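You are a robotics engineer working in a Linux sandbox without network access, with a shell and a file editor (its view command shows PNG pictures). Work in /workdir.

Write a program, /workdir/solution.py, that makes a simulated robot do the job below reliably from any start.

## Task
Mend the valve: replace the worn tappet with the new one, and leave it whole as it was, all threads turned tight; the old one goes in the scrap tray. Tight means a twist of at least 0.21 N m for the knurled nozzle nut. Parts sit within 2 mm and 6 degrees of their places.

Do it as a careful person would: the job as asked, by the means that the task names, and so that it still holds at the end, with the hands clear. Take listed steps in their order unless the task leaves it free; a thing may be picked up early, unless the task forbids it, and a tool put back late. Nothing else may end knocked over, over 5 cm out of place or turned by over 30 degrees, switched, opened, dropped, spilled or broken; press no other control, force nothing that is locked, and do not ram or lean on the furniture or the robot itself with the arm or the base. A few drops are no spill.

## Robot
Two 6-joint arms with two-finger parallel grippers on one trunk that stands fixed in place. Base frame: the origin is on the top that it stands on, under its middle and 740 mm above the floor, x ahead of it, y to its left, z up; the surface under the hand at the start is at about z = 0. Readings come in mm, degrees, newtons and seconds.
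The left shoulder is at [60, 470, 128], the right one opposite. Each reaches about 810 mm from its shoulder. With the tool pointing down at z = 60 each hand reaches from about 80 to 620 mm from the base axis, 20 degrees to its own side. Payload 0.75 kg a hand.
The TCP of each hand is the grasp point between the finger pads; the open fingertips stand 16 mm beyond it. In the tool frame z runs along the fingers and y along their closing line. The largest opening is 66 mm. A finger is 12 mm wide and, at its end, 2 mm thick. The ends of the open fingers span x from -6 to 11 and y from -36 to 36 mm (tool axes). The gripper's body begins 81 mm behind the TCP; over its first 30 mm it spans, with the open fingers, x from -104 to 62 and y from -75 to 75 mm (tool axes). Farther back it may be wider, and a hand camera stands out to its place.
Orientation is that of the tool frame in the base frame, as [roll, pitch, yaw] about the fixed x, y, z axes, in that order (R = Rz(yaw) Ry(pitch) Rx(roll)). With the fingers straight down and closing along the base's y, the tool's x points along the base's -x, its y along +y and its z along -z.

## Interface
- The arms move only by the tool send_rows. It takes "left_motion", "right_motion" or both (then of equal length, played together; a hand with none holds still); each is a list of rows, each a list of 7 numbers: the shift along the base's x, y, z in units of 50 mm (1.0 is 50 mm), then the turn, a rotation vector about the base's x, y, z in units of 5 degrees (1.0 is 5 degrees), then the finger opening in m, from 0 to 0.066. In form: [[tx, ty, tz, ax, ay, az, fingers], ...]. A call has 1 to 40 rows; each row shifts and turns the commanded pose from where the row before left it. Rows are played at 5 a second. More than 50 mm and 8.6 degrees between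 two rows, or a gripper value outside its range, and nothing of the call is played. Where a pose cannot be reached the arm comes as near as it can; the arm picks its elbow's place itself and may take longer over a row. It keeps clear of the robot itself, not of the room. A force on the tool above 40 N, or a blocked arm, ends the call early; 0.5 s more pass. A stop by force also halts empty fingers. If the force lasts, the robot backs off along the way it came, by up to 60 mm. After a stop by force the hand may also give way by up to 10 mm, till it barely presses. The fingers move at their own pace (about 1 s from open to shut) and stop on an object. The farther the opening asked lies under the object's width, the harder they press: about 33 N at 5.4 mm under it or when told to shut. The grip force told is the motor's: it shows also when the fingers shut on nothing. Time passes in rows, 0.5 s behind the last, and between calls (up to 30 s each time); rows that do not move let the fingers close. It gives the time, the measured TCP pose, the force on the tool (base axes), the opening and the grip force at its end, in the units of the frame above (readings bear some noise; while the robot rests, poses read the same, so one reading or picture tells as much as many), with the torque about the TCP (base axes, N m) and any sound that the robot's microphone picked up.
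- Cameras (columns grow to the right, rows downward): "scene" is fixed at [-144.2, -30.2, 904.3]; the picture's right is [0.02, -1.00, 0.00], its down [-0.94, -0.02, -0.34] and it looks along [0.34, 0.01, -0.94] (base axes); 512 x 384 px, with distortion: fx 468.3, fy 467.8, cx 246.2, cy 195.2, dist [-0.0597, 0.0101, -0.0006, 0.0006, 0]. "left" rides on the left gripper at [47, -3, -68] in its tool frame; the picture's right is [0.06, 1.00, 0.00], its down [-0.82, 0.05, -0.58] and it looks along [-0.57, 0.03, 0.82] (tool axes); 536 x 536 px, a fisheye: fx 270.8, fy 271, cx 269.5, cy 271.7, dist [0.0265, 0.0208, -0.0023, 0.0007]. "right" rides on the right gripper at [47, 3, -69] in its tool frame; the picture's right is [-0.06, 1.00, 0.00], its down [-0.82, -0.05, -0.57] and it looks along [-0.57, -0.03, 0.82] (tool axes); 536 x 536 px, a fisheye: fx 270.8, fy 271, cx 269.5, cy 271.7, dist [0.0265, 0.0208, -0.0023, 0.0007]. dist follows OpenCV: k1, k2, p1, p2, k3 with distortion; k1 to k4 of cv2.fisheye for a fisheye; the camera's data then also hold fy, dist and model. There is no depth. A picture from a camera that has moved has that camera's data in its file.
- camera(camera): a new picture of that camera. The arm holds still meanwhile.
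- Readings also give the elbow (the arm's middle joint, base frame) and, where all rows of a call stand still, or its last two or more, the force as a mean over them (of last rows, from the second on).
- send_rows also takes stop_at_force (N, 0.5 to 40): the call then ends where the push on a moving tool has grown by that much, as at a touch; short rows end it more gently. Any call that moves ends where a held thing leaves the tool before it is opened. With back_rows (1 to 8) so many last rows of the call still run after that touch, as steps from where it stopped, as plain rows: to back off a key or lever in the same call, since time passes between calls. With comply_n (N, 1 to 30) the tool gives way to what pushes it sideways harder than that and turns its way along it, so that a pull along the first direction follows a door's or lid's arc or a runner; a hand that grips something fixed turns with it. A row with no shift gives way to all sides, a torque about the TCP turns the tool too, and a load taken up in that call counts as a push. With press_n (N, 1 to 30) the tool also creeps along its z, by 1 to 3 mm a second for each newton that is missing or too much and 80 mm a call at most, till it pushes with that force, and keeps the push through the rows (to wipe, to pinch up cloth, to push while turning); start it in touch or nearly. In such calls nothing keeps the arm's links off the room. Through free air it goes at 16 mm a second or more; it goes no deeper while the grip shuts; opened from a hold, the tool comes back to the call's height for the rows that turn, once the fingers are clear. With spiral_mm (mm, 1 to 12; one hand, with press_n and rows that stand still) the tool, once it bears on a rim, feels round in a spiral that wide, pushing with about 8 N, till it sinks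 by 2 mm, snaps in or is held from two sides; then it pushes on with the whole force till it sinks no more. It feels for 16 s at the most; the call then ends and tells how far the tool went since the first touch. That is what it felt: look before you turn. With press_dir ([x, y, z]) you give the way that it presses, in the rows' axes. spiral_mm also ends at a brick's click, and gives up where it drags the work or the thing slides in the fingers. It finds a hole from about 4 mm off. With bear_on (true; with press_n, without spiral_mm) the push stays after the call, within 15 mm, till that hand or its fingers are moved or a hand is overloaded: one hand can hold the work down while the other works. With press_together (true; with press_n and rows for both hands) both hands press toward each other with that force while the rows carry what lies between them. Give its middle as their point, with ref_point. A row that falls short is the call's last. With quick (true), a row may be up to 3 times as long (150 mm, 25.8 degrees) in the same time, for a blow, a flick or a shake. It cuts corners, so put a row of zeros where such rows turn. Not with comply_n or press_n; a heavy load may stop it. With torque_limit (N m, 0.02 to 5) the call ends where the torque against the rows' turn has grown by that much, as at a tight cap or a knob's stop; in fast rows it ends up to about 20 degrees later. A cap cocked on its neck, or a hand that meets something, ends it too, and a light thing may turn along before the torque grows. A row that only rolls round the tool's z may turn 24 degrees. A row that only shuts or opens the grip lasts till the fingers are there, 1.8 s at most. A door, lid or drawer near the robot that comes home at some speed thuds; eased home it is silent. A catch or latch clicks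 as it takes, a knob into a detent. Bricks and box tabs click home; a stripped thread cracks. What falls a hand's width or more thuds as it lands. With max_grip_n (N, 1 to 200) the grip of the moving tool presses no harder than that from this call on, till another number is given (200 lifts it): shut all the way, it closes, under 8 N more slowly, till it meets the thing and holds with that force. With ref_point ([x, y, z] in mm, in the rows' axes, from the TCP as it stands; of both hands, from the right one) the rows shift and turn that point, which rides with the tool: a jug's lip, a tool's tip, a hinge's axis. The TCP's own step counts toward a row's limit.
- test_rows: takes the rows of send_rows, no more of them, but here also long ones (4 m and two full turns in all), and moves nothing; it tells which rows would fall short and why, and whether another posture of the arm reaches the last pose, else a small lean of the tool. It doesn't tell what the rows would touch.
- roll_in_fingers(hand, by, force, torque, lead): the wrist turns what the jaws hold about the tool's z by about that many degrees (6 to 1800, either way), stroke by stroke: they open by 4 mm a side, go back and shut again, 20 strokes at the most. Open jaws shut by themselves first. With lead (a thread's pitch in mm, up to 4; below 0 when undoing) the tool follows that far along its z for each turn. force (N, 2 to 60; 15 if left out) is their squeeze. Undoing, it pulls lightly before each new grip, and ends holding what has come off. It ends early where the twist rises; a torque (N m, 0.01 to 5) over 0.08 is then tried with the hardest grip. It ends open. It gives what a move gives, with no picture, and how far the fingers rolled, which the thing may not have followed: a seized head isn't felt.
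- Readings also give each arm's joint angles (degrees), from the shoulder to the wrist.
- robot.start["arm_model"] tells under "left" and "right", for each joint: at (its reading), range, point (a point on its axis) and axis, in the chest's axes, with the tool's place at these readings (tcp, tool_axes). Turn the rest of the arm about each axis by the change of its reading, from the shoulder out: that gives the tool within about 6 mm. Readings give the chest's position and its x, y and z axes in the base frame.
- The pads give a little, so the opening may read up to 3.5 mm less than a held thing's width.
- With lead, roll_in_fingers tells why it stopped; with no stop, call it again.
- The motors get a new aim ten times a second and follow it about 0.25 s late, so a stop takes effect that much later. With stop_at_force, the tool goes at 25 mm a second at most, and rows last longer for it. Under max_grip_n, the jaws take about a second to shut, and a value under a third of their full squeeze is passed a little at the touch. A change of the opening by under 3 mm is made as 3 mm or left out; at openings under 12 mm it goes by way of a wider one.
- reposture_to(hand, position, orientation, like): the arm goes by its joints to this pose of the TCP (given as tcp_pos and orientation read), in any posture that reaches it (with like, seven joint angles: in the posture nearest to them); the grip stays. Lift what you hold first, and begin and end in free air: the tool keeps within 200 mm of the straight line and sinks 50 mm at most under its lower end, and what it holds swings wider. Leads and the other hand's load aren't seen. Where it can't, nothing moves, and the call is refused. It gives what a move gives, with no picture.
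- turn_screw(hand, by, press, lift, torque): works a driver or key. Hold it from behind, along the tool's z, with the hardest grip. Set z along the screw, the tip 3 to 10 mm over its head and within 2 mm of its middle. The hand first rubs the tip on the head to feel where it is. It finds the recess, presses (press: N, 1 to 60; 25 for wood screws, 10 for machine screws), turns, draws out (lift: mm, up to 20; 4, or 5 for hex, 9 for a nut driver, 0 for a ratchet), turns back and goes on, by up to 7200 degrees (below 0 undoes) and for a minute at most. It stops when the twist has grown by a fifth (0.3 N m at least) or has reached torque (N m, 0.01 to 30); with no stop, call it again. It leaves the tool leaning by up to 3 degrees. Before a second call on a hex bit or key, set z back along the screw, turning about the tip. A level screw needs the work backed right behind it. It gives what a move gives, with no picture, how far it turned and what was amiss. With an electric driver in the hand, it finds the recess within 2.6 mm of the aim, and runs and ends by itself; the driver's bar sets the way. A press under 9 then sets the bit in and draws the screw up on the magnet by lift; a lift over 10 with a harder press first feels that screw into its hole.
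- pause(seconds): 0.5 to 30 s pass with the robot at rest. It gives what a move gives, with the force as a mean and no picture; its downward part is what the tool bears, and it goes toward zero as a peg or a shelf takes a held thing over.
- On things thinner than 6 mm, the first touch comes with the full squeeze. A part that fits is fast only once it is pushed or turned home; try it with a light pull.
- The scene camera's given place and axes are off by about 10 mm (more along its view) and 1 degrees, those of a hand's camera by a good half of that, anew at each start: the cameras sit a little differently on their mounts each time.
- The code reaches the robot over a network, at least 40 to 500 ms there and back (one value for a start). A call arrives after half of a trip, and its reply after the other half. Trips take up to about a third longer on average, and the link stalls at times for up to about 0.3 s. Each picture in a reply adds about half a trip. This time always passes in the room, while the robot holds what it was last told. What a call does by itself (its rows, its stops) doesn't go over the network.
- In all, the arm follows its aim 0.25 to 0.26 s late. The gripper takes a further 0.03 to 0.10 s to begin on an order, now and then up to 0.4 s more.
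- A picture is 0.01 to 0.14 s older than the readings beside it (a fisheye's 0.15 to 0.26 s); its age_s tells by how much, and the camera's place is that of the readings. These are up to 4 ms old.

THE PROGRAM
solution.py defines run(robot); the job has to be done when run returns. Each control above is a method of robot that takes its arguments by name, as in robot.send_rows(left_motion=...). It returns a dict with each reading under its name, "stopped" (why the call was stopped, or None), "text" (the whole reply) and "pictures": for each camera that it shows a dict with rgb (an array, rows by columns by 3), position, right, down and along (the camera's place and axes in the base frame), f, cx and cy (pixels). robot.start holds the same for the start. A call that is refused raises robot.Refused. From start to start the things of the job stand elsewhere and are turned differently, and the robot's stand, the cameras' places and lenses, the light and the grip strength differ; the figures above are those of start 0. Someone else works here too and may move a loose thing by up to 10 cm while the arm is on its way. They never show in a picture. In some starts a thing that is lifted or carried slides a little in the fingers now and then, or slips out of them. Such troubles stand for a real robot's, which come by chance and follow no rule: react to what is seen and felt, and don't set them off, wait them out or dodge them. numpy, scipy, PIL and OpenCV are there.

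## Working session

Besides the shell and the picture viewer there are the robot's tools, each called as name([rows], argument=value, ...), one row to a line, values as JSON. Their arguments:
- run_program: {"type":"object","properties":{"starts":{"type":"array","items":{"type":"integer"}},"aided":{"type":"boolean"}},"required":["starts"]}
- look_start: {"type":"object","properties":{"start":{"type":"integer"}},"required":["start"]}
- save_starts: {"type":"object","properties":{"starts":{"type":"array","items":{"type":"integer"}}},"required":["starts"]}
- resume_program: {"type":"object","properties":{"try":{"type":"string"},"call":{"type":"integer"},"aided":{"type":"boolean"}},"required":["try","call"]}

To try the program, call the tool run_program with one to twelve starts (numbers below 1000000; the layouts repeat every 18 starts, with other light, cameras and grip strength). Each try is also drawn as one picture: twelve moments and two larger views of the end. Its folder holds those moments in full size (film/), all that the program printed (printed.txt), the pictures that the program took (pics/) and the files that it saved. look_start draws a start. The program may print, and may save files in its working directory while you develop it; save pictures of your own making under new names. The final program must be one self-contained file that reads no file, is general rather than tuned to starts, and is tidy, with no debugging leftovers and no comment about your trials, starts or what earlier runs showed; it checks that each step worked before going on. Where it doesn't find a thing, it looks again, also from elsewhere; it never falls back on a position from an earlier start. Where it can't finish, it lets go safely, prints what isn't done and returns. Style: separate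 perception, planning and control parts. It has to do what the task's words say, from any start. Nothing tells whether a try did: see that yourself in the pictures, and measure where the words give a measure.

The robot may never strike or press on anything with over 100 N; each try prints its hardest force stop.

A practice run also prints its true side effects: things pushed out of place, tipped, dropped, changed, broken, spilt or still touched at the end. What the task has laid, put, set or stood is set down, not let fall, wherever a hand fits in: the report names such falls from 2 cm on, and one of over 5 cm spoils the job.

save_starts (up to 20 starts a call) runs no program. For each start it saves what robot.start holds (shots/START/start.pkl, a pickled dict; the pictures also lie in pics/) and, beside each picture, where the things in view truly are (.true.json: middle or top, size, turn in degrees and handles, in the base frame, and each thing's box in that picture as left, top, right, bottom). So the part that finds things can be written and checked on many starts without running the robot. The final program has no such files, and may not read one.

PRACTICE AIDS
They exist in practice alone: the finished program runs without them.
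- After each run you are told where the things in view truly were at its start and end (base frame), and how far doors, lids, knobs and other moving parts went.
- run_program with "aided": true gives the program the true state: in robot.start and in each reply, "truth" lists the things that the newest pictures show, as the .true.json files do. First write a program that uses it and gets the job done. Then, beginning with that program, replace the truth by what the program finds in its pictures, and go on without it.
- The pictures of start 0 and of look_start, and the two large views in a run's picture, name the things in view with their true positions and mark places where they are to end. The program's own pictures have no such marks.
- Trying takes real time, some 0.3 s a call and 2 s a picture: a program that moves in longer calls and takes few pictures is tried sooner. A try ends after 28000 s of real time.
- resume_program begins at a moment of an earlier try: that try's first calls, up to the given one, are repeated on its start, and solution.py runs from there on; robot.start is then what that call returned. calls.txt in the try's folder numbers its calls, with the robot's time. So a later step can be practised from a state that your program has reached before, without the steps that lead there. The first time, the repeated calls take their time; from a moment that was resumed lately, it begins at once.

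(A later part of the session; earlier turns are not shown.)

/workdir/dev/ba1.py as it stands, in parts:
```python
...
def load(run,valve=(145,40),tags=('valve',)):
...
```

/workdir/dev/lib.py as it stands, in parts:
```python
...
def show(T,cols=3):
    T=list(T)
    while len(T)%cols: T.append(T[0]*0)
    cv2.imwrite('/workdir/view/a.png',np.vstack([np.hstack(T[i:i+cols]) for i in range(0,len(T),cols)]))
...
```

```bash
cd /workdir; cat src/b_perception.py
```

```text
# ====================================================================== Perception

LEAST_CONTRAST = {"blue": 0.08, "warm": 0.025, "brass": 0.06, "yellow": 0.1, "dark": 0.08}
# Corners of a finger in the tool frame, y counted from its pad.
FINGER = np.array([[-2.2, 0, 16], [7.6, 0, 16], [-25.5, 6.4, -48.5], [7.6, 2, 16],
                   [18.8, 26.7, -40.5], [-19.8, 7.85, -62.5], [-19.8, 7.85, -68.5]])


def sample(image, uv):
    return map_coordinates(image, [uv[..., 1], uv[..., 0]], order=1, mode="nearest")


def table_colour(rgb, expected=None):
    """The table's colour: the dominant hue in the picture's near half, or the one near the expected."""
    pixels = rgb[20:300:3, 60:480:3].reshape(-1, 3).astype(float)
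    pixels = pixels[(pixels.sum(1) > 120) & (pixels.max(1) < 250)]
    hues = pixels / pixels.sum(1, keepdims=True)
    hue = np.median(hues, 0) if expected is None else expected / expected.sum()
    colour = expected
    for width in (0.025, 0.015, 0.01):
        near = np.linalg.norm(hues - hue, axis=1) < width
        if near.sum() > 200:
            hue, colour = hues[near].mean(0), pixels[near].mean(0)
    return np.median(pixels, 0) if colour is None else colour


class Picture:
    """A hand camera's picture, with its colours taken relative to the table's."""

    def __init__(self, data, gap, expected_table=None):
        self.data, self.gap = data, gap
        self.table = table_colour(data["rgb"], expected_table)
        smooth = cv2.GaussianBlur(data["rgb"].astype(np.float32), (0, 0), 0.7)
        r, g, b = cv2.split(smooth / self.table.astype(np.float32))
        self.channels = {
            "dark": -(r + g + b) / 3,
            "blue": b - r,
            "yellow": (r + g) / 2 - b,
            "warm": (r - b) / (r + b + 0.2),  # free of shadows; steel and white read about 0.1
            "brass": (g - b) / (g + b + 0.2) * 2,
            "red": (r - g) / (r + g + 0.2),
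        }
        rows, columns = np.indices(r.shape)
        self.outside = np.hypot(columns - data["cx"], rows - data["cy"]) > 1.09 * data["f"]
        self.outside[:5] = self.outside[-5:] = self.outside[:, :5] = self.outside[:, -5:] = True
        self.blind = self.outside
        self.camera = None  # the camera's pose in the base frame, as far as it is known

    def project(self, points, camera):
        local = (points - camera.p) @ camera.R
        off_axis = np.maximum(np.hypot(local[..., 0], local[..., 1]), 1e-9)
        angle = np.arctan2(off_axis, local[..., 2])
        scale = angle * np.polyval([*self.data["dist"][3::-1], 1], np.minimum(angle, 1.3) ** 2) / off_axis
        focal = [self.data["f"], self.data["fy"]]
        return [self.data["cx"], self.data["cy"]] + focal * local[..., :2] * scale[..., None]

    def shows(self, uv, mask=None):
        mask = self.blind if mask is None else mask
        index = np.clip(np.round(uv).astype(int), 0, np.array(mask.shape[::-1]) - 1)
        return ~mask[index[..., 1], index[..., 0]]

    def blank_out(self, outlines, camera, margin=3):
        """Mark what lies within these closed outlines as not to be looked at."""
        mask = np.zeros(self.blind.shape, np.uint8)
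        for outline in outlines:
            cv2.fillPoly(mask, [np.round(self.project(outline, camera)).astype(np.int32)], 1)
        self.blind = self.blind | (cv2.dilate(mask, np.ones((2 * margin + 1,) * 2, np.uint8)) > 0)

    def blank_out_fingers(self, mount):
        outlines = []
        for side in (1, -1):
            c = (FINGER + [0, self.gap / 2, 0]) * [1, side, 1]
            corners = [c[6] + [0, 0, -30], c[2], c[0], c[1], c[3], c[4] + [8, 0, 0],
                       c[4] + [8, side * 40, 0], c[4] + [-10, side * 60, -50]]
            outlines.append(np.concatenate([np.linspace(a, b, 8) for a, b in zip(corners, corners[1:])]))
        self.blank_out(outlines, mount)


# ------------------------------------------------------------------ model edges

@dataclass
class Edges:
    """Points on a model's edges; the channel's value falls when crossing one outward."""
    points: np.ndarray
    tangents: np.ndarray
    outward: np.ndarray
    channels: np.ndarray

    def __add__(self, other):
        return Edges(*(np.concatenate(pair) for pair in zip(vars(self).values(), vars(other).values())))

    def __getitem__(self, keep):
        return Edges(*(field[keep] for field in vars(self).values()))


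def joined(pieces):
    return sum(pieces[1:], pieces[0])


def line_edge(a, b, outward, count, channel, ends=(0.06, 0.94)):
    a, b = np.array(a, float), np.array(b, float)
    points = a + np.linspace(*ends, count)[:, None] * (b - a)
    return Edges(points, np.tile(unit(b - a), (count, 1)), np.tile(np.array(outward, float), (count, 1)),
                 np.full(count, channel))


def arc_edge(radius, z, angles, count, channel, axial=0):
    a = np.linspace(*angles, count)
    return Edges(radius * heading(a) + z * UP, heading(a + 90), heading(a) + axial * UP, np.full(count, channel))


def cylinder_edges(section, eye, channel):
    """The outline of a cylinder about the z axis, as the eye sees it."""
    radius, low, high = section
    facing = azimuth_of(eye)
    half = np.degrees(np.arccos(min(radius / np.hypot(*eye[:2]), 1)))
    near, far = (facing - 0.9 * half, facing + 0.9 * half), (facing + half, facing + 360 - half)
    pieces = []
    for z, end in ((low, -1), (high, 1)):
        angles = far if end * (eye[2] - z) > 0 else near
        pieces.append(arc_edge(radius, z, angles, int((angles[1] - angles[0]) * radius / 120), channel, end))
    for out in heading(facing + np.array([half, -half])) if half > 0 else ():
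        pieces.append(line_edge(radius * out + low * UP, radius * out + high * UP, out,
                                int((high - low) / 3), channel, (0.15, 0.85)))
    return joined(pieces)


def hidden(points, eye, boxes=(), cylinders=()):
    """Which points lie behind one of the boxes or cylinders about the z axis."""
    ray = eye - points
    ray = np.where(np.abs(ray) < 1e-6, 1e-6, ray)
    spans = [np.sort([(low - points) / ray, (high - points) / ray], axis=0) for low, high in np.array(boxes)]
    for radius, low, high in cylinders:
        a, b = (ray[:, :2] ** 2).sum(1), (points * ray)[:, :2].sum(1)
        root = np.sqrt(np.maximum(b * b - a * ((points[:, :2] ** 2).sum(1) - radius ** 2), 0))
        level = np.sort([(low - points[:, 2]) / ray[:, 2], (high - points[:, 2]) / ray[:, 2]], axis=0)
        spans.append(np.stack([[(-b - root) / a, (-b + root) / a], level], -1))
    result = np.zeros(len(points), bool)
    for enter, leave in spans:
        result |= (enter.max(1) < leave.min(1)) & (leave.min(1) > 0) & (enter.max(1) < 1)
    return result


def finger_edges(picture, eye):
    pieces = []
    for side in (1, -1):
        c = (FINGER + [0, picture.gap / 2, 0]) * [1, side, 1]
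        pieces += [line_edge(c[0], c[1], [0, -side, 0.3], 4, "dark", (0.2, 0.8)),
                   line_edge(c[2], c[0], [-0.3, -side, 0], 16, "dark", (0.08, 0.97)),
                   line_edge(c[3], c[4], [1, 0, 1], 12, "dark", (0.05, 0.7)),
                   line_edge(c[5], c[6], [-0.3, -side, 0], 4, "dark", (0, 1))]
    return joined(pieces)


FIX = dict(plate_x=40.4, plate_y=63.5, plate_z=10.3, foot_x=40.4, foot_y=63.5, label_in=-27.3, label_out=-39.0,
           label_y=34.8, body=17.6, body_z=81.0, jaw_y=19.0, jaw_z=46.3, bolt_x=30.0, bolt_y=53.0)


def fixture_edges(eye, nut_on):
    """Edges of the plate, its label, the jaws, the valve body and, if it is screwed home, the nut."""
    f = FIX
    top, body, body_z = f["plate_z"], f["body"], f["body_z"]
    pieces = []
    for s in (1, -1):
        beside = s * eye[0] > f["plate_x"]
        x, y, z = (f["foot_x"], f["foot_y"], 0) if beside else (f["plate_x"], f["plate_y"], top)
        pieces.append(line_edge([s * x, -y, z], [s * x, y, z], [s, 0, -3 * beside], 20, "warm"))
        beside = s * eye[1] > f["plate_y"]
        x, y, z = (f["foot_x"], f["foot_y"], 0) if beside else (f["plate_x"], f["plate_y"], top)
        pieces.append(line_edge([-x, s * y, z], [x, s * y, z], [0, s, -3 * beside], 14, "warm"))
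        x, y = f["label_in" if s > 0 else "label_out"], f["label_y"]
        pieces.append(line_edge([x, -y, top], [x, y, top], [s, 0, 0], 12, "yellow"))
        pieces.append(line_edge([f["label_in"], s * y, top], [f["label_out"], s * y, top], [0, s, 0], 3,
                                "yellow", (0.25, 0.75)))
        if s * eye[0] < body:
            pieces.append(line_edge([s * body, -body, body_z], [s * body, body, body_z], [s, 0, 0], 8, "dark"))
        if s * eye[1] < body:
            pieces.append(line_edge([-body, s * body, body_z], [body, s * body, body_z], [0, s, 0], 8, "dark"))
        if s * eye[1] > f["jaw_y"] + 5:
            y, z = s * f["jaw_y"], f["jaw_z"]
            pieces.append(line_edge([-14, y, z], [14, y, z], [0, s, 0], 6, "dark"))
        for t in (1, -1):
            if (s * eye[0] > body) != (t * eye[1] > body):
                pieces.append(line_edge([s * body, t * body, 50], [s * body, t * body, body_z], [s, t, 0], 5, "dark"))
    if nut_on:
        pieces.append(cylinder_edges((NUT.radius, NUT.seat + 0.8, NUT.seat + NUT.length), eye, "blue"))
    edges = joined(pieces)
    toward_eye = edges.points + 3 * unit(eye - edges.points) + 1.5 * unit(edges.outward)
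    stack = [(NUT.radius, NUT.seat, 112), (6, 112, 124)] if nut_on else [(12, 81, SKIRT_TOP), (6, SKIRT_TOP, 122)]
    return edges[~hidden(toward_eye, eye, FIXTURE_BOXES, stack)]


def part_edges(part, eye):
    """The outline of a part. The new tappet's sides mirror the table, so only its collar's top counts."""
    if part is NEW:
        radius, _, top = part.sections[1]
        edges, sections = arc_edge(radius, top, (0, 350), 36, part.channel), part.sections[2:]
    else:
        sections = part.sections
        edges = joined([cylinder_edges(section, eye, part.channel) for section in sections[:2]])
    just_outside = edges.points + 0.8 * unit(edges.outward)
    behind = eye + 2 * (just_outside - eye)
    return edges[~hidden(behind, eye, (), sections)]


# ------------------------------------------------------------------ fitting

@dataclass
class Fit:
    change: np.ndarray      # from the guess to what was found
    covariance: np.ndarray
    matched: int            # edge points found where the model has them
    support: float          # their share of those that should show


def image_edges(picture, camera, edges):
    """Where the edges fall in the picture, and their outward normals there."""
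    uv = picture.project(edges.points, camera)
    along = unit(picture.project(edges.points + 0.05 * edges.tangents, camera) - uv + 1e-12)
    normals = np.stack([-along[:, 1], along[:, 0]], -1)
    out = picture.project(edges.points + 0.05 * edges.outward, camera) - uv
    return uv, normals * np.sign((out * normals).sum(1))[:, None]


def strongest_fall(image, uv, normals, reach):
    """Along each normal, the offset of the image's strongest fall within reach, and its size."""
    offsets = span(reach + 2, 0.5)
    across = np.stack([-normals[:, 1], normals[:, 0]], -1)[:, None]
    line = uv[:, None] + offsets[None, :, None] * normals[:, None]
    profile = sum(sample(image, line + k * across) for k in (-1, 0, 1)) / 3
    fall, offsets = profile[:, :-4] - profile[:, 4:], offsets[2:-2]
    weight = np.exp(-0.5 * (offsets / reach) ** 2) * (np.abs(offsets) <= reach)
    k, i = np.arange(len(uv)), np.clip(np.argmax(fall * weight, 1), 2, len(offsets) - 3)
    for _ in range(2):
        i = np.clip(i - 1 + np.argmax([fall[k, i - 1], fall[k, i], fall[k, i + 1]], 0), 2, len(offsets) - 3)
    a, b, c = fall[k, i - 2], fall[k, i], fall[k, i + 2]
    peak = offsets[i] + np.clip(0.5 * (a - c) / np.minimum(a - 2 * b + c, -1e-9), -1, 1)
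    return peak, np.where((b >= a) & (b >= c), b, 0)


def best_shift(picture, camera, edges, shifts, width=2.5):
    """The shift of the model at which its edges show best, and how well (0 to 1)."""
    _, normals = image_edges(picture, camera, edges)
    uv = picture.project(edges.points + shifts[:, None], camera)
    score = np.zeros(uv.shape[:2])
    for name in set(edges.channels):
        mine, image = edges.channels == name, picture.channels[name]
        step = width * normals[mine]
        fall = sample(image, uv[:, mine] - step) - sample(image, uv[:, mine] + step)
        score[:, mine] = np.clip(fall / (3 * LEAST_CONTRAST[name]), -0.3, 1)
    total = (score * picture.shows(uv)).sum(1) / max(len(normals), 1)
    return shifts[total.argmax()], total.max()


def match_edges(picture, camera, edges, reach):
    """The model points that were found, the places where they were, the normals, and how many should show."""
    uv, normals = image_edges(picture, camera, edges)
    shown = picture.shows(uv)
    found = np.zeros(len(uv), bool)
    for name in set(edges.channels):
        mine = edges.channels == name
        offset, fall = strongest_fall(picture.channels[name], uv[mine], normals[mine], reach)
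        uv[mine] += offset[:, None] * normals[mine]
        found[mine] = fall > LEAST_CONTRAST[name]
    found &= shown
    return edges.points[found], uv[found], normals[found], shown.sum()


def fit_edges(pictures, cameras, model, spread, start=np.zeros(6), reaches=(6, 4, 3, 2, 2)):
    """Fit six numbers, of which cameras(change) gives each camera's pose in the model's frame."""
    change, prior = np.array(start, float), np.diag(1 / np.square(spread))

    def misses(change):
        return np.concatenate([((picture.project(points, camera) - uv) * normals).sum(1) for
                               picture, camera, (points, uv, normals, _) in zip(pictures, cameras(change), matches)])

    for reach in reaches:
        matches = [match_edges(picture, camera, model(picture, camera.p), reach)
                   for picture, camera in zip(pictures, cameras(change))]
        scale = max(0.4, reach / 4)
        for _ in range(3):
            miss = misses(change)
            slope = np.stack([(misses(change + 0.01 * step) - miss) / 0.01 for step in np.eye(6)], 1)
            weighted = slope.T / (4 * (scale ** 2 + miss ** 2))
            information = weighted @ slope + prior
            change -= np.linalg.solve(information, weighted @ miss + prior @ change)
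    matched = int((np.abs(misses(change)) < 1).sum())
    return Fit(change, np.linalg.inv(information), matched, matched / max(sum(m[3] for m in matches), 1))


def fit_mount(pictures, nominal):
    """The camera's true pose on the hand, from the fingers' edges at different openings."""
    shift, _ = best_shift(pictures[0], nominal, finger_edges(pictures[0], None)[::2],
                          grid(span(14, 1), span(12, 1), span(14, 2)))
    fit = fit_edges(pictures, lambda change: [nominal.nudged(change)] * len(pictures), finger_edges,
                    (5, 5, 5, 0.5, 0.5, 0.5), np.r_[-shift, 0, 0, 0])
    return nominal.nudged(fit.change) if fit.support > 0.6 else None


def fit_tool(picture, tool, mount, fixture, nut_on, doubt):
    """The tool's true pose near a guess that is good to about doubt, from the look of the fixture."""
    def cameras(change):
        return [fixture.inverse() @ tool.nudged(change) @ mount]

    camera, = cameras(np.zeros(6))
    shift, _ = best_shift(picture, camera, fixture_edges(camera.p, nut_on),
                          grid(span(doubt, 1.5), span(doubt, 1.5), [0]))
    return fit_edges([picture], cameras, lambda _, eye: fixture_edges(eye, nut_on), (20, 20, 8, 3, 3, 4),
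                     np.r_[-fixture.R @ shift, 0, 0, 0], (8, 6, 4, 3, 2, 2) if doubt > 6 else (4, 3, 2, 2))


def fit_part(part, guess, pictures, cameras, spread, search=None):
    """A part's pose near a guess, and the fit. It is first sought in the last picture at the search shifts."""
    middle = Pose(np.mean(max(part.sections)[1:]) * UP)

    def moved(change):
        return (guess @ middle).nudged(change) @ middle.inverse()

    start = np.zeros(6)
    if search is not None:
        camera = guess.inverse() @ cameras[-1]
        start[:3] = guess.R @ best_shift(pictures[-1], camera, part_edges(part, camera.p), search @ guess.R)[0]
    fit = fit_edges(pictures, lambda change: [moved(change).inverse() @ camera for camera in cameras],
                    lambda _, eye: part_edges(part, eye), spread, start, (5, 3, 2, 2))
    return moved(fit.change), fit
```

```bash
cd /workdir; cat dev/ctl1.py; cat dev/lib.py; cat dev/b.sh
```

```text
import itertools
class Kin:
    def __init__(s,start,hand):
        m=start['arm_model'][hand]; use=[0,1,3,4,5,6]; ch=np.array(start['chest position'])
        s.q0=np.array(m['at'])[use]; s.pt=np.array(m['point'])[use]+ch; s.ax=np.array(m['axis'])[use]; s.ax/=np.linalg.norm(s.ax,axis=1)[:,None]
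        s.tcp=np.array(m['tcp'])+ch; u,_,vt=np.linalg.svd(np.array(m['tool_axes']).T); s.R0=u@vt
    def fk(s,q):
        R=np.eye(3); t=np.zeros(3); A=[];P=[]
        for a,p,d in zip(s.ax,s.pt,q-s.q0):
            A.append(R@a); P.append(R@p+t); Q=rv(a*d); t=R@(p-Q@p)+t; R=R@Q
        p=R@s.tcp+t; A=np.array(A); J=np.vstack([np.cross(A,p-np.array(P)).T*np.pi/180,A.T])
        return p,R@s.R0,J
    def ik(s,p,R,q):
        q=np.array(q,float)
        for _ in range(40):
            a,b,J=s.fk(q); d=np.linalg.solve(J,np.r_[p-a,logr(R@b.T)]); q=q+d/max(1,np.abs(d).max()/20)
            if np.abs(d).max()<1e-3: break
        return q
PLAY=np.array([.2,.6,.4,.17,.11,.1]); BIAS=np.array([0,0,.45,0,0,0])
MASKS=[np.array(m) for m in itertools.product((False,True),repeat=6) if any(m)]
JITTER=np.array([.07,.12,.12,.07,.07,.1])
def extra(r):
    return {k:v for k,v in r.items() if not k.startswith(('left','right','chest')) and k not in('text','t','truth','pictures','arm_model') and v is not None}
STEPS=[]
class Hand:
    def __init__(s,robot,name,st=None):
        s.robot=robot; s.n=name; s.gap=66.; s.kin=Kin(st or robot.start,name)
        s.dp=np.zeros(3); s.dR=np.eye(3); s.take(robot.start); s.cp,s.cR=s.rp.copy(),s.rR.copy()
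        s.trim=np.zeros(6); s.free=True
    def __getstate__(s): return {k:v for k,v in s.__dict__.items() if k not in('robot','r','kin')}
    def take(s,r):
        s.r=r; s.rp=np.array(r[s.n+'_tcp_pos'],float); s.rR=rpy(r[s.n+'_orientation'])
        s.q=s.kin.ik(s.rp,s.rR,np.array(r[s.n+'_joint angles'])[[0,1,3,4,5,6]])
        s.F=np.array(r[s.n+'_ft_force']); s.T=np.array(r[s.n+'_wrist_torque']); s.g=r[s.n+'_finger_gap']
    @property
    def p(s): return s.rp+s.dp
    @property
    def R(s): return s.dR@s.rR
    @property
    def qc(s): return s.kin.ik(s.cp,s.cR,s.q)
    def jump(s,p,R):
        s.cp,s.cR=np.array(p,float)-s.dp,s.dR.T@R
        r=s.robot.reposture_to(hand=s.n,position=s.cp.tolist(),orientation=Rot.from_matrix(s.cR).as_euler('xyz',degrees=True).tolist()); s.take(r); note('jump',r)
    def rows(s,dp=(0,0,0),dr=(0,0,0),step=25.,turn=6.,still=0):
        n=int(max(1,np.ceil(max(np.linalg.norm(dp)/step,np.linalg.norm(dr)/turn))))
        return [[float(x) for x in np.r_[np.array(dp)/n/50,np.array(dr)/n/5,s.gap/1000]] for _ in range(n)]+[[0,0,0,0,0,0,s.gap/1000]]*still
    def send(s,rows,tag='',**kw):
        for i in range(0,len(rows),40):
            r=s.robot.send_rows(**{s.n+'_motion':rows[i:i+40]},**kw); s.take(r); note(tag,r)
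            for w in rows[i:i+40]: s.cp=s.cp+50*np.array(w[:3]); s.cR=rv(5*np.array(w[3:6]))@s.cR
            if r['stopped']:
                say('STOPPED',r['stopped']); s.cp,s.cR=s.rp.copy(),s.rR.copy(); break
        return r
    def state(s,tag=''):
        say(f"{tag} t={s.r['t']} p {s.p.round(1)} tilt {(np.degrees(s.R[:2,2])).round(1)} az {np.degrees(np.arctan2(-s.R[1,0],-s.R[0,0])):.0f} lag {(s.cp-s.rp).round(1)} F {s.F} T {s.T} gap {s.g} {s.r[s.n+'_finger_force']}", extra(s.r) or '')
    def lagmodel(s,q):
        p,_,J=s.kin.fk(q); reach=abs(J[2,1])*180/np.pi
        return np.array([0,-.0021*reach,-.52,0,0,0]),np.array([.13,.12+.0016*reach,.55,.22,.25,.2])
    def path(s,qs,push=0,**kw):
        """qs: joint waypoints after the present one"""
        q=s.q; b,w=s.lagmodel(q); side=np.clip((s.qc-q-b-s.trim)/w,-1,1); sl=s.qc-q
        Q=np.vstack([q,qs]); rows=[]; cp,cR=s.cp,s.cR
        for k in range(1,len(Q)):
            ahead=Q[min(k+2,len(Q)-1)]-Q[max(k-1,0)]
            side=np.where(np.abs(ahead)>1e-6,np.sign(ahead),side*.5)
            b,w=s.lagmodel(Q[k]); p,R,_=s.kin.fk(Q[k]+b+s.trim+side*w+push)
            rows+=s.rows(p-cp,logr(R@cR.T),45,8); cp,cR=p,R
        r=s.send(rows,**kw); moved=s.q-q
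        STEPS.append((s.n,q,sl,Q[-1]-q,moved,s.qc-s.q,b,w))
        if not r['stopped'] and s.free:
            s.trim+=np.where(np.abs(moved)>.2,.25,0)*np.clip(s.qc-s.q-b-s.trim-np.sign(moved)*w,-.5,.5)*[0,1,1,0,0,0]
        return moved
    def move(s,p,R=None,step=25.,turn=6.,**kw):
        R=s.R if R is None else R; p1,R1=np.array(p)-s.dp,s.dR.T@R; dr=logr(R1@s.rR.T)
        n=int(max(1,np.ceil(max(np.linalg.norm(p1-s.rp)/step,np.linalg.norm(dr)/turn)))); qs=[s.q]
        for k in range(1,n+1): qs.append(s.kin.ik(s.rp+(p1-s.rp)*k/n,rv(dr*k/n)@s.rR,qs[-1]))
        qs=np.array(qs); qs=np.where(np.ptp(qs,axis=0)>.1,qs,s.q)
        return s.path(qs[1:],**kw)
    def settle(s,p,R,tol=(.5,.5,.8,.6,.6,1.5),tip=(0,0,0),tries=6):
        tol=np.array(tol); tip=np.array(tip,float); stuck=np.zeros(6); p=np.array(p,float)
        for k in range(tries):
            err=np.r_[p-s.p-s.R@tip,logr(R@s.R.T)]
            if np.all(np.abs(err)<tol): break
            if np.abs(err[:3]).max()>15 or np.abs(err[3:]).max()>5:
                s.move(p-R@tip,R); continue
            J=s.kin.fk(s.q)[2]; J[:3]+=np.cross(J[3:].T,s.R@tip).T*np.pi/180
            A=J/tol[:,None]; b=err/tol; best=None
            for mask in MASKS:
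                x=np.zeros(6); x[mask]=np.linalg.lstsq(A[:,mask],b,rcond=None)[0]
                cost=((A@x-b)**2).sum()+((A[:,mask]*JITTER[mask])**2).sum()
                if best is None or cost<best[0]: best=cost,x
            dq=best[1]
            moved=s.path([s.q+dq],np.where(stuck*dq>0,stuck,0))
            stuck=np.where((dq!=0)&(moved/np.where(dq!=0,dq,1)<.3),np.where(stuck*dq>0,stuck,0)+np.sign(dq)*.1,0)
        else: k+=1
        return k
    def twist(s,deg,dz=0,rate=12,**kw):
        n=int(np.ceil(abs(deg)/rate)); ax=-s.cR[:,2]
        return s.send([[0,0,dz/n/50,*[float(x) for x in ax*deg/n/5],s.gap/1000]]*n,**kw)
import glob,pickle,sys,warnings
exec(''.join(open(f).read() for f in sorted(glob.glob('/workdir/src/[a-z]_*.py'))))
np.set_printoptions(suppress=True,linewidth=200,precision=2)
def campose(c):
    u,_,vt=np.linalg.svd(np.array([c['right'],c['down'],c['along']],float).T); return Pose(c['position'],u@vt)
def show(T,cols=3):
    T=list(T)
    while len(T)%cols: T.append(T[0]*0)
    cv2.imwrite('/workdir/view/a.png',np.vstack([np.hstack(T[i:i+cols]) for i in range(0,len(T),cols)]))
def tile(pic,cam,centre,pts=(),half=55,size=400,text='',ch=None,gain=600):
    uv=pic.project(np.array(centre,float),cam); S=size/2/half; x0,y0=uv-half
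    M=np.array([[S,0,-x0*S],[0,S,-y0*S]],float)
    src=np.ascontiguousarray(pic.data['rgb'][...,::-1]) if ch is None else cv2.cvtColor(np.clip(60+gain*pic.channels[ch],0,255).astype(np.uint8),cv2.COLOR_GRAY2BGR)
    im=cv2.warpAffine(src,M,(size,size),flags=cv2.INTER_CUBIC)
    for P,col in zip(pts,((255,0,255),(0,255,0),(0,255,255))):
        for u in pic.project(P,cam)@M[:,:2].T+M[:,2]: cv2.circle(im,(int(round(u[0])),int(round(u[1]))),1,col,-1)
    im=np.ascontiguousarray(im[::-1,::-1]); cv2.putText(im,text,(3,14),0,.45,(0,255,255),1); return im
cat dev/base.py dev/geo.py dev/vis0.py dev/ctl1.py dev/x0.py "$@" | grep -v '^from geo' > solution.py
```

```bash
cd /workdir; cat dev/base.py dev/x0.py; cat dev/t10.py; cat dev/e19.py; cat dev/e20.py; ls shots; ls runs/021_start1 runs/014_start0 runs/017_start0
```

```text
import numpy as np, pickle, cv2
from scipy.spatial.transform import Rotation as Rot

def rpy(o): return Rot.from_euler('xyz', o, degrees=True).as_matrix()
def rv(v): return Rot.from_rotvec(np.asarray(v,float), degrees=True).as_matrix()
def logr(R): return Rot.from_matrix(R).as_rotvec(degrees=True)
def down(az, tilt=0.0):
    """tool pointing down, camera looking toward azimuth az; tilt>0 swings the fingers toward az"""
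    return rv([0,0,az]) @ rv([0,-tilt,0]) @ rpy([180,0,180])
LOG=[]
def note(tag, r):
    LOG.append((tag, r))
def dump():
    pickle.dump(LOG, open('log.pkl','wb'))
class Arm:
    def __init__(s, robot, name):
        s.robot=robot; s.n=name; s.gap=0.066
        s.take(robot.start); s.cp=s.p.copy(); s.cR=s.R.copy()
    def take(s, r):
        s.r=r
        s.p=np.array(r[s.n+'_tcp_pos'],float); s.R=rpy(r[s.n+'_orientation'])
    def rows(s, dp, dr, step=25., turn=6., still=0):
        n=int(max(1,np.ceil(max(np.linalg.norm(dp)/step, np.linalg.norm(dr)/turn))))
        return [list(np.r_[np.array(dp)/n/50, np.array(dr)/n/5, s.gap]) for _ in range(n)]+[[0,0,0,0,0,0,s.gap]]*still
    def send(s, rows, tag='', **kw):
        for i in range(0,len(rows),40):
            r=s.robot.send_rows(**{s.n+'_motion':[[float(x) for x in w] for w in rows[i:i+40]]}, **kw)
            s.take(r); note(tag,r)
            if r['stopped']: print('STOPPED', r['stopped']); break
        return r
    def goto(s, p, R=None, tag='', step=25., turn=6., still=0, **kw):
        R=s.cR if R is None else R
        rows=s.rows(np.array(p)-s.cp, logr(R@s.cR.T), step, turn, still)
        s.cp=np.array(p,float); s.cR=R
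        r=s.send(rows, tag, **kw)
        say(f"{tag} t={r['t']} cmd {s.cp.round(1)} err {(s.p-s.cp).round(1)} rot {logr(s.R@s.cR.T).round(2)} F {r[s.n+'_ft_force']} T {r[s.n+'_wrist_torque']} gap {r[s.n+'_finger_gap']} q {r[s.n+'_joint angles']} pics {list(r.get('pictures',{}))}")
        return r
    def shot(s, tag='', cam=None):
        r=s.robot.camera(camera=cam or s.n); note(tag,r); return r
_f=[]
def say(*a):
    if not _f: _f.append(open('log.txt','w'))
    print(*a,file=_f[0],flush=True)
def look(A,tag=''):
    r=A.robot.camera(camera=A.n); note(tag,r); v=View(r['pictures'][A.n],A.g); v.truth=r.get('truth'); return v
def truth(v,names=('new tappet','worn tappet','brass nozzle cap','knurled nozzle nut')):
    t=v.truth if hasattr(v,'truth') else v.get('truth')
    if isinstance(t,dict): t=t.get('things',t)
    return [(x['name'][:9],x['centre'],x['size'],x['yaw'],x['tilt']) for x in t or [] if x['name'] in names and 'centre' in x]
def locate(A,valve,nut=True,first=False,tag='loc'):
    v=look(A,tag); mp,mR=A.mount; pt=A.p-[*valve,0]; Rt=A.R
    p0,R0=pt+Rt@mp,Rt@mR; v.mask=finger_mask(v.c,v.gap,mp,mR); e=None; sig=np.array([3,3,3,1,1,1.]); reaches=(6,4,3,2,2)
    if first:
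        P=np.array([[0,0,100.],[-32,0,10]]); pred=proj(v.c,P,p0,R0)
        ob=np.array([blob(v.ch['blue']>.3,pred[0]),blob(v.ch['yellow']>.45,pred[1])])
        from scipy.optimize import least_squares
        sig=np.array([8,8,8,3,3,3.]); reaches=(10,8)+reaches
        e=least_squares(lambda e:np.r_[(proj(v.c,P,pt+e[:3]+rv(e[3:])@(p0-pt),rv(e[3:])@R0)-ob).ravel()/3,e/sig],np.zeros(6)).x
    p,R,e,r,C=fit_pose([v],lambda v,p:fixture_edges(G0,p,nut=nut),p0,R0,sig,reaches,lambda v,P,uv,eye:visible(v,P,uv,eye,nut),e,pt)
    A.dp=A.dp+e[:3]; A.dR=rv(e[3:])@A.dR
    note('view',dict(c=v.c,p=p+[*valve,0],R=R,tag=tag,gap=v.gap,tp=A.p,tR=A.R,truth=v.truth))
    say('locate',tag,e.round(2),len(r),np.median(np.abs(r)).round(2),'dp',A.dp.round(2),logr(A.dR).round(2)); return v
def grip(A,gap,n=3,**kw):
    A.gap=gap; A.send(A.rows(np.zeros(3),np.zeros(3),still=n-1),**kw); A.state('grip')
def calib(A):
    vs=[look(A,'finger')]; grip(A,25); vs.append(look(A,'finger')); grip(A,66)
    p,R,e,r,C=calibrate(vs,A.n); A.mount=p,R; say('mount',e.round(2))
def glide(A,p,R,step=4.):
    p=np.array(p,float); z0=A.p[2]; n=int(np.ceil(abs(p[2]-z0)/step))
    for k in range(1,n+1): A.settle([p[0],p[1],z0+(p[2]-z0)*k/n],R,tries=1)
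    A.settle(p,R,tries=5)
def keep(**kw): pickle.dump(kw,open('state.pkl','wb'))
def part(r,name): return [(x['centre'],x['yaw'],x['tilt']) for x in (r['truth'] if isinstance(r,dict) else r.truth) if name in x['name']]
def save(*H): pickle.dump([h.__getstate__() for h in H],open('state.pkl','wb')); dump()
def restore(robot,run):
    H=[]; st=pickle.load(open(f'/workdir/runs/{run}/start.pkl','rb'))
    for d in pickle.load(open(f'/workdir/runs/{run}/state.pkl','rb')):
        h=Hand(robot,d['n'],st); h.__dict__.update(d); h.take(robot.start); H.append(h)
    pickle.dump(st,open('start.pkl','wb'))
    return H
def begin(robot):
    np.set_printoptions(suppress=True,linewidth=200,precision=2)
    if 'arm_model' in robot.start: pickle.dump(robot.start,open('start.pkl','wb'))
def slide(A,p,R,step=5.):
    p=np.array(p,float); z0=A.p[2]; n=int(np.ceil(abs(p[2]-z0)/step))
    for k in range(1,n+1): A.settle([p[0],p[1],z0+(p[2]-z0)*k/n],R,tol=(.4,.4,1.5,.8,.8,2),tries=1)
exec(open('/workdir/dev/lib.py').read())
import time; out={}
for st in (1,2,4,7,10,12,16,24):
    D=pickle.load(open(f'runs/021_start{st}/views.pkl','rb'))
    for h in ('left','right'):
        E=[d for d in D if d['hand']==h]; V=Pose([*E[-1]['truth']['knurled nozzle nut']['centre'][:2],0])
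        P=[Picture(E[0]['c'],E[0]['gap'])]; P+=[Picture(d['c'],d['gap'],P[0].table) for d in E[1:]]
        nom=Pose(E[0]['rp'],E[0]['rR']).inverse()@campose(E[0]['c']); mount=fit_mount(P[:2],nom); corr=np.zeros(6); res=[]; txt=''
        for n,i in enumerate([0,2,3,4]+list(range(5,len(E)))):
            d=E[i]; P[i].blank_out_fingers(mount); tool=Pose(d['rp'],d['rR']).nudged(corr)
            f=fit_tool(P[i],tool,mount,V,True,45 if n==0 else 15); tool=tool.nudged(f.change)
            if n<3: corr=tool.change_from(Pose(d['rp'],d['rR']))
            res.append(dict(d,tool=tool.__dict__,mount=mount.__dict__,C=f.covariance,V=V.p,sup=f.support,n=f.matched,table=P[0].table)); txt+=f' {f.matched}/{f.support:.2f}'
        print(st,h[0],mount.change_from(nom).round(1),txt); out[st,h]=res
pickle.dump(out,open('dev/poses.pkl','wb'))
def run(robot):
    begin(robot); H={n:Hand(robot,n) for n in('left','right')}; D=[]
    T={x['name']:x for x in robot.start['truth'] if 'centre' in x}
    def shot(A,tag):
        r=robot.camera(camera=A.n); T.update({x['name']:x for x in r['truth'] if 'centre' in x})
        D.append(dict(hand=A.n,tag=tag,c=r['pictures'][A.n],q=A.q,rp=A.rp,rR=A.rR,gap=A.g,F=A.F,T=A.T,truth=dict(T))); return r
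    for A,s in ((H['left'],1),(H['right'],-1)):
        A.move([*A.p[:2],300]); A.move([200,s*200,300]); A.jump([170,s*190,300],down(0))
    for A,s in ((H['left'],1),(H['right'],-1)):
        A.move([170,s*130,290],down(0)); shot(A,'survey'); grip(A,25); shot(A,'survey25'); grip(A,66)
        V=np.array(T['knurled nozzle nut']['centre'][:2]); 
        A.move([*V,220],down(0)); shot(A,'v220')
        A.move([*V,165],down(-s*60)); shot(A,'v165a')
        A.move([*V,165],down(s*60)); shot(A,'v165b')
        A.move([50,s*190,200],down(-s*60)); A.move([50,s*190,110],down(-s*60)); shot(A,'near')
        A.move([180,s*210,160],down(-s*100)); shot(A,'far')
        A.move([130,s*170,130],down(-s*90,25)); shot(A,'tilt')
        A.move([150,s*170,220],down(-s*90))
        t=np.array(T['new tappet']['centre'][:2])
        if t[1]*s>0:
            R=down(-s*90 if t[0]>120 else -s*20)
            for z in (170,120,85):
                if z==170: A.move([*t,220],R)
                A.move([*t,z],R); shot(A,'t%d'%z); t=np.array(T['new tappet']['centre'][:2])
            A.move([*A.p[:2],220])
        A.move([170,s*280,290],down(0))
    pickle.dump(D,open('views.pkl','wb'))
def run(robot):
    begin(robot); L=Hand(robot,'left'); L.move([200,200,290]); L.jump([150,170,200],down(-60))
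    for z,b in ((108,30),(45,90),(200,30)):
        out=[]
        for az in range(-240,80,20):
            lo,hi=30,190; u=np.array([np.cos(np.radians(b)),np.sin(np.radians(b)),0])
            for _ in range(5):
                d=(lo+hi)/2; a=u*200+[0,0,z]
                rows=[[*((a-L.cp)/50),0,0,(az+60)/5,.045],[*(u*(d-200)/50),0,0,0,.045]]
                ok='every row' in robot.test_rows(left_motion=[[float(x) for x in r] for r in rows])['text']
                lo,hi=(lo,d) if ok else (d,hi)
            out.append(((b+180-az+180)%360-180,int(hi)))
        say(z,b,sorted(out))
0
1
10
11
12
13
14
15
16
17
2
3
4
5
6
7
8
9
runs/014_start0:
calls.txt
film
film.png
log.pkl
log.txt
pics
printed.txt
solution.py
start.pkl
state.pkl

runs/017_start0:
calls.txt
film
film.png
log.pkl
log.txt
pics
printed.txt
solution.py
start.pkl
state.pkl

runs/021_start1:
calls.txt
film
film.png
log.txt
pics
printed.txt
solution.py
start.pkl
views.pkl
```

```bash
cd /workdir; cat dev/e12.py dev/e13.py dev/e14.py dev/e15.py dev/e16.py dev/e17.py | head -300; cat shots/0/pics/*scene.true.json | head -80
```

```text
def run(robot):
    begin(robot); L,=restore(robot,'013_start0'); V=np.array([145.,40]); R=down(80)
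    try:
        P=np.array([60,130.])
        L.move([*P,170],down(0)); L.move([*P,45],down(0)); L.state('over'); say(part(L.r,'nut')); look(L,'nut held')
        L.free=False; L.move([*P,15],step=3,stop_at_force=6); L.state('down'); say(part(L.r,'nut'))
        grip(L,50); L.free=True; L.move([*P,70],down(0)); v=look(L,'nut parked'); say(truth(v))
        L.move([*P,170],down(0)); L.move([*V,160],down(0)); locate(L,V,nut=False)
        L.settle([*V,140],down(0)); locate(L,V,nut=False)
        L.settle([*V,116],down(0)); locate(L,V,nut=False)
        L.move([*V,150]); 
        L.move([*(V+[-0,25]),118],down(-90,35)); look(L,'side')
        L.move([*V,150],down(0))
    finally: save(L)
def run(robot):
    begin(robot); L,=restore(robot,'014_start0'); V=np.array([145.,40]); R=down(0)
    def side(z,tag):
        L.move([*V,150]); L.move([*(V+[0,25]),140],down(-90,35)); L.move([*(V+[0,22]),z],down(-90,35)); locate(L,V,nut=False,tag=tag); L.move([*(V+[0,25]),140],down(-90,35)); L.move([*V,150],R)
    def lift(z1,name):
        for z in np.arange(L.p[2]+5,z1,5): slide(L,[*V,z],R); say(L.p,part(L.r,name))
    try:
        side(118,'cap side')
        grip(L,35); L.settle([*V,135],R); locate(L,V,nut=False,tag='cap top'); slide(L,[*V,113],R); L.settle([*V,113],R); L.state('at cap')
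        L.free=False; grip(L,0); lift(150,'cap'); L.free=True; locate(L,V,nut=False,tag='cap held')
        P=np.array([60,200.]); L.move([*P,160]); L.move([*P,35],R); L.free=False; L.move([*P,5],step=3,stop_at_force=6); L.state('down'); say(part(L.r,'cap'))
        grip(L,40); L.free=True; L.move([*L.p[:2],60],R); look(L,'cap parked'); L.move([*P,160]); L.move([*V,160],R); grip(L,66)
        side(112,'old side')
        grip(L,30); L.settle([*V,135],R); locate(L,V,nut=False,tag='old top'); slide(L,[*V,113],R); L.settle([*V,113],R); locate(L,V,nut=False,tag='old near')
        L.free=False; grip(L,0); lift(155,'worn'); L.free=True; locate(L,V,nut=False,tag='old held')
        L.move([*V,175],R); locate(L,V,nut=False,tag='old held high')
        L.move([*(V+[15,0]),160],R); locate(L,V,nut=False,tag='bore')
    finally: save(L)
def run(robot):
    begin(robot); L,=restore(robot,'015_start0'); V=np.array([145.,40]); R=down(0)
    L.dp=np.array([1.0,5.4,1.4]); L.dR=rv([.28,3.45,1.9])
    try:
        for off in ([0,0],[1.5,0],[0,1.5],[-2.5,0],[0,-2.5],[3.5,0]):
            P=V+off; L.free=True
            L.settle([*P,146],R,tol=(.4,.4,1.5,.7,.7,2),tip=(0,0,0)); say('off',off,L.p,part(L.r,'worn'))
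            L.free=False
            for z in (141,136,128,120,112,106):
                L.settle([*P,z],R,tol=(.5,.5,1.5,.8,.8,2),tries=1); say('  ',z,L.p,L.F,part(L.r,'worn'))
                if L.p[2]>z+4: break
            slide(L,[*V,146],R,step=8)
    finally: save(L)
def run(robot):
    begin(robot); L,=restore(robot,'016_start0'); V=np.array([145.,40]); R=down(0); T=(.4,.4,1.5,.7,.7,2)
    def lower(P,zs,name,R=R):
        L.free=False
        for z in zs:
            L.settle([*P,z],R,tol=(.5,.5,1.5,.8,.8,2),tries=1); say('  ',z,L.p,L.F,part(L.r,name))
            if L.p[2]>z+4: break
        L.free=True
    try:
        L.settle([*V,146],R,tol=T); lower(V,(141,136,128,120,112),'worn'); grip(L,35); L.move([*V,160],R,step=10)
        P=np.array([61.1,205.3]); L.move([*P,160]); L.move([*P,50]); L.settle([*P,50],R); slide(L,[*P,19],R,step=15); L.settle([*P,19],R); grip(L,0)
        L.move([*P,160],R); L.move([*V,150],R); 
        for off in ([0,0],[1.5,0],[0,-2.5],[-3.5,0]):
            P=V+off; L.settle([*P,137],R,tol=T); say('off',off,L.p,part(L.r,'cap')); lower(P,(131,125,120,116,112,108),'cap'); slide(L,[*V,137],R,step=8)
        L.settle([*V,137],R,tol=T); lower(V,(131,125,120,116,112),'cap'); grip(L,46); L.move([*V,160],R,step=10)
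        P=np.array([62.5,139.5]); L.move([*P,160]); L.move([*P,55]); L.settle([*P,55],R); slide(L,[*P,25],R,step=15); L.settle([*P,25],R); grip(L,0); say(L.p,part(L.r,'nut'))
        R=down(80); L.move([*P,165]); L.move([*V,160],R); L.settle([*V,153],R,tol=T); say(L.p,part(L.r,'nut')); locate(L,V,nut=False,tag='nut held')
    finally: save(L)
def run(robot):
    begin(robot); L,=restore(robot,'017_start0'); V=np.array([145.,40]); R=down(80); T=(.4,.4,1.5,.7,.7,2)
    def lower(P,zs,name,R=R):
        L.free=False
        for z in zs:
            L.settle([*P,z],R,tol=(.5,.5,1.5,.8,.8,2),tries=1); say('  ',z,L.p,L.F,part(L.r,name),part(L.r,'cap'))
            if L.p[2]>z+4: break
    try:
        lower(V+[.5,0],(145,138,132,126,121,117,113,110),'nut')
        for i in range(12):
            r=L.twist(-165,-.7,rate=8,torque_limit=.25); L.state('turned'); say(part(L.r,'nut'))
            if r['stopped']: break
            L.free=False; L.move([*V,L.p[2]+.3],L.R); grip(L,43,n=1); L.free=True
            L.twist(165,rate=22)
            L.settle([*V,114-i*.7],R,tol=(.7,.7,1,1,1,3),tries=4); grip(L,0,n=2); L.free=False
    finally: save(L)
def run(robot):
    begin(robot); L,=restore(robot,'018_start0'); V=np.array([145.,40]); R=down(80); T=(.4,.4,1.5,.7,.7,2)
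    az=lambda:np.degrees(np.arctan2(-L.R[1,0],-L.R[0,0]))
    b,w=L.lagmodel(L.q); L.cp,L.cR,_=L.kin.fk(L.q+b); L.gap=0
    try:
        r=L.twist(-90,-.4,rate=8)
        for i in range(34):
            r=L.send(L.rows(dr=L.cR[:,2]*2,still=2)); say(i*2,round(az(),1),(L.qc-L.q)[5].round(2),L.T[2],L.g,part(r,'nut')[0][1],extra(r) or '')
    finally: save(L)
{"time_s": 0.0, "things": [{"name": "new tappet", "centre": [193.0, 190.0, 24.0], "size": [15.0, 15.0, 48.0], "yaw": 178.0, "tilt": 0, "foot_top_z": [0.0, 48.0], "box": [132, 172, 142, 184]}, {"name": "brass nozzle cap", "centre": [145.0, 40.0, 109.0], "size": [21.0, 21.0, 30.0], "yaw": -90.0, "tilt": 0, "foot_top_z": [94.0, 124.0], "box": [203, 183, 210, 190]}, {"name": "knurled nozzle nut", "centre": [145.0, 40.0, 98.0], "size": [33.0, 33.0, 28.0], "yaw": -90.0, "tilt": 0, "foot_top_z": [84.0, 112.0], "box": [198, 178, 217, 200]}, {"name": "scrap tray", "top": [135.0, -210.0, 4.0], "size": [114.0, 84.0], "yaw": -90.0}, {"name": "leaflet", "centre": [368.0, -22.0, 133.0], "size": [420.0, 193.0, 265.0], "yaw": -87.0, "tilt": 0, "foot_top_z": [0.0, 265.0], "box": [120, 4, 362, 151]}, {"name": "tappet block", "centre": [135.0, 240.0, 17.0], "size": [90.0, 48.0, 34.0], "yaw": -90.0, "tilt": 0, "foot_top_z": [0.0, 34.0], "box": [83, 191, 136, 221]}, {"name": "scrap tray", "centre": [135.0, -210.0, 11.0], "size": [120.0, 90.0, 22.0], "yaw": -90.0, "tilt": 0, "foot_top_z": [0.0, 22.0], "box": [305, 188, 369, 235]}, {"name": "seal kit carton", "centre": [395.0, 500.0, 43.0], "size": [150.0, 100.0, 85.0], "yaw": -94.0, "tilt": 0, "foot_top_z": [0.0, 85.0], "box": [-23, 52, 49, 118]}]}
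```

View /workdir/start0/pics/000_scene.png

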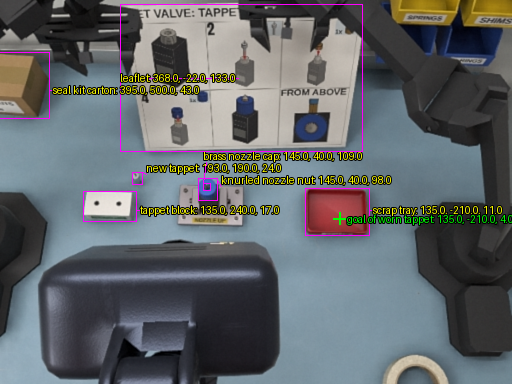

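```bash
cd /workdir; cat > dev/t11.py <<'E'
exec(open('/workdir/dev/lib.py').read())
D=pickle.load(open('dev/poses.pkl','rb'))
for k,v in D.items(): print(k,[(d['tag']) for d in v]); 
T=[]
for st in (1,10,7):
    for h in ('left','right'):
        T.append(np.ascontiguousarray(D[st,h][0]['c']['rgb'][::-1,::-1,::-1]))
show([T[0],T[2],T[4],T[1],T[3],T[5]],3)
print(D[1,'left'][0]['c'].keys(), D[1,'left'][0]['truth'].keys())
E
python3 dev/t11.py
```

```text
(1, 'left') ['survey', 'v220', 'v165a', 'v165b', 'near', 'far', 'tilt', 't170', 't120', 't85']
(1, 'right') ['survey', 'v220', 'v165a', 'v165b', 'near', 'far', 'tilt']
(2, 'left') ['survey', 'v220', 'v165a', 'v165b', 'near', 'far', 'tilt']
(2, 'right') ['survey', 'v220', 'v165a', 'v165b', 'near', 'far', 'tilt', 't170', 't120', 't85']
(4, 'left') ['survey', 'v220', 'v165a', 'v165b', 'near', 'far', 'tilt', 't170', 't120', 't85']
(4, 'right') ['survey', 'v220', 'v165a', 'v165b', 'near', 'far', 'tilt']
(7, 'left') ['survey', 'v220', 'v165a', 'v165b', 'near', 'far', 'tilt', 't170', 't120', 't85']
(7, 'right') ['survey', 'v220', 'v165a', 'v165b', 'near', 'far', 'tilt']
(10, 'left') ['survey', 'v220', 'v165a', 'v165b', 'near', 'far', 'tilt', 't170', 't120', 't85']
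(10, 'right') ['survey', 'v220', 'v165a', 'v165b', 'near', 'far', 'tilt']
(12, 'left') ['survey', 'v220', 'v165a', 'v165b', 'near', 'far', 'tilt', 't170', 't120', 't85']
(12, 'right') ['survey', 'v220', 'v165a', 'v165b', 'near', 'far', 'tilt']
(16, 'left') ['survey', 'v220', 'v165a', 'v165b', 'near', 'far', 'tilt']
(16, 'right') ['survey', 'v220', 'v165a', 'v165b', 'near', 'far', 'tilt', 't170', 't120', 't85']
(24, 'left') ['survey', 'v220', 'v165a', 'v165b', 'near', 'far', 'tilt']
(24, 'right') ['survey', 'v220', 'v165a', 'v165b', 'near', 'far', 'tilt', 't170', 't120', 't85']
dict_keys(['position', 'right', 'down', 'along', 'f', 'cx', 'cy', 'fy', 'dist', 'model', 'age_s', 'rgb']) dict_keys(['new tappet', 'brass nozzle cap', 'knurled nozzle nut', 'leaflet', 'scrap tray', 'tappet block', 'seal kit carton'])
```

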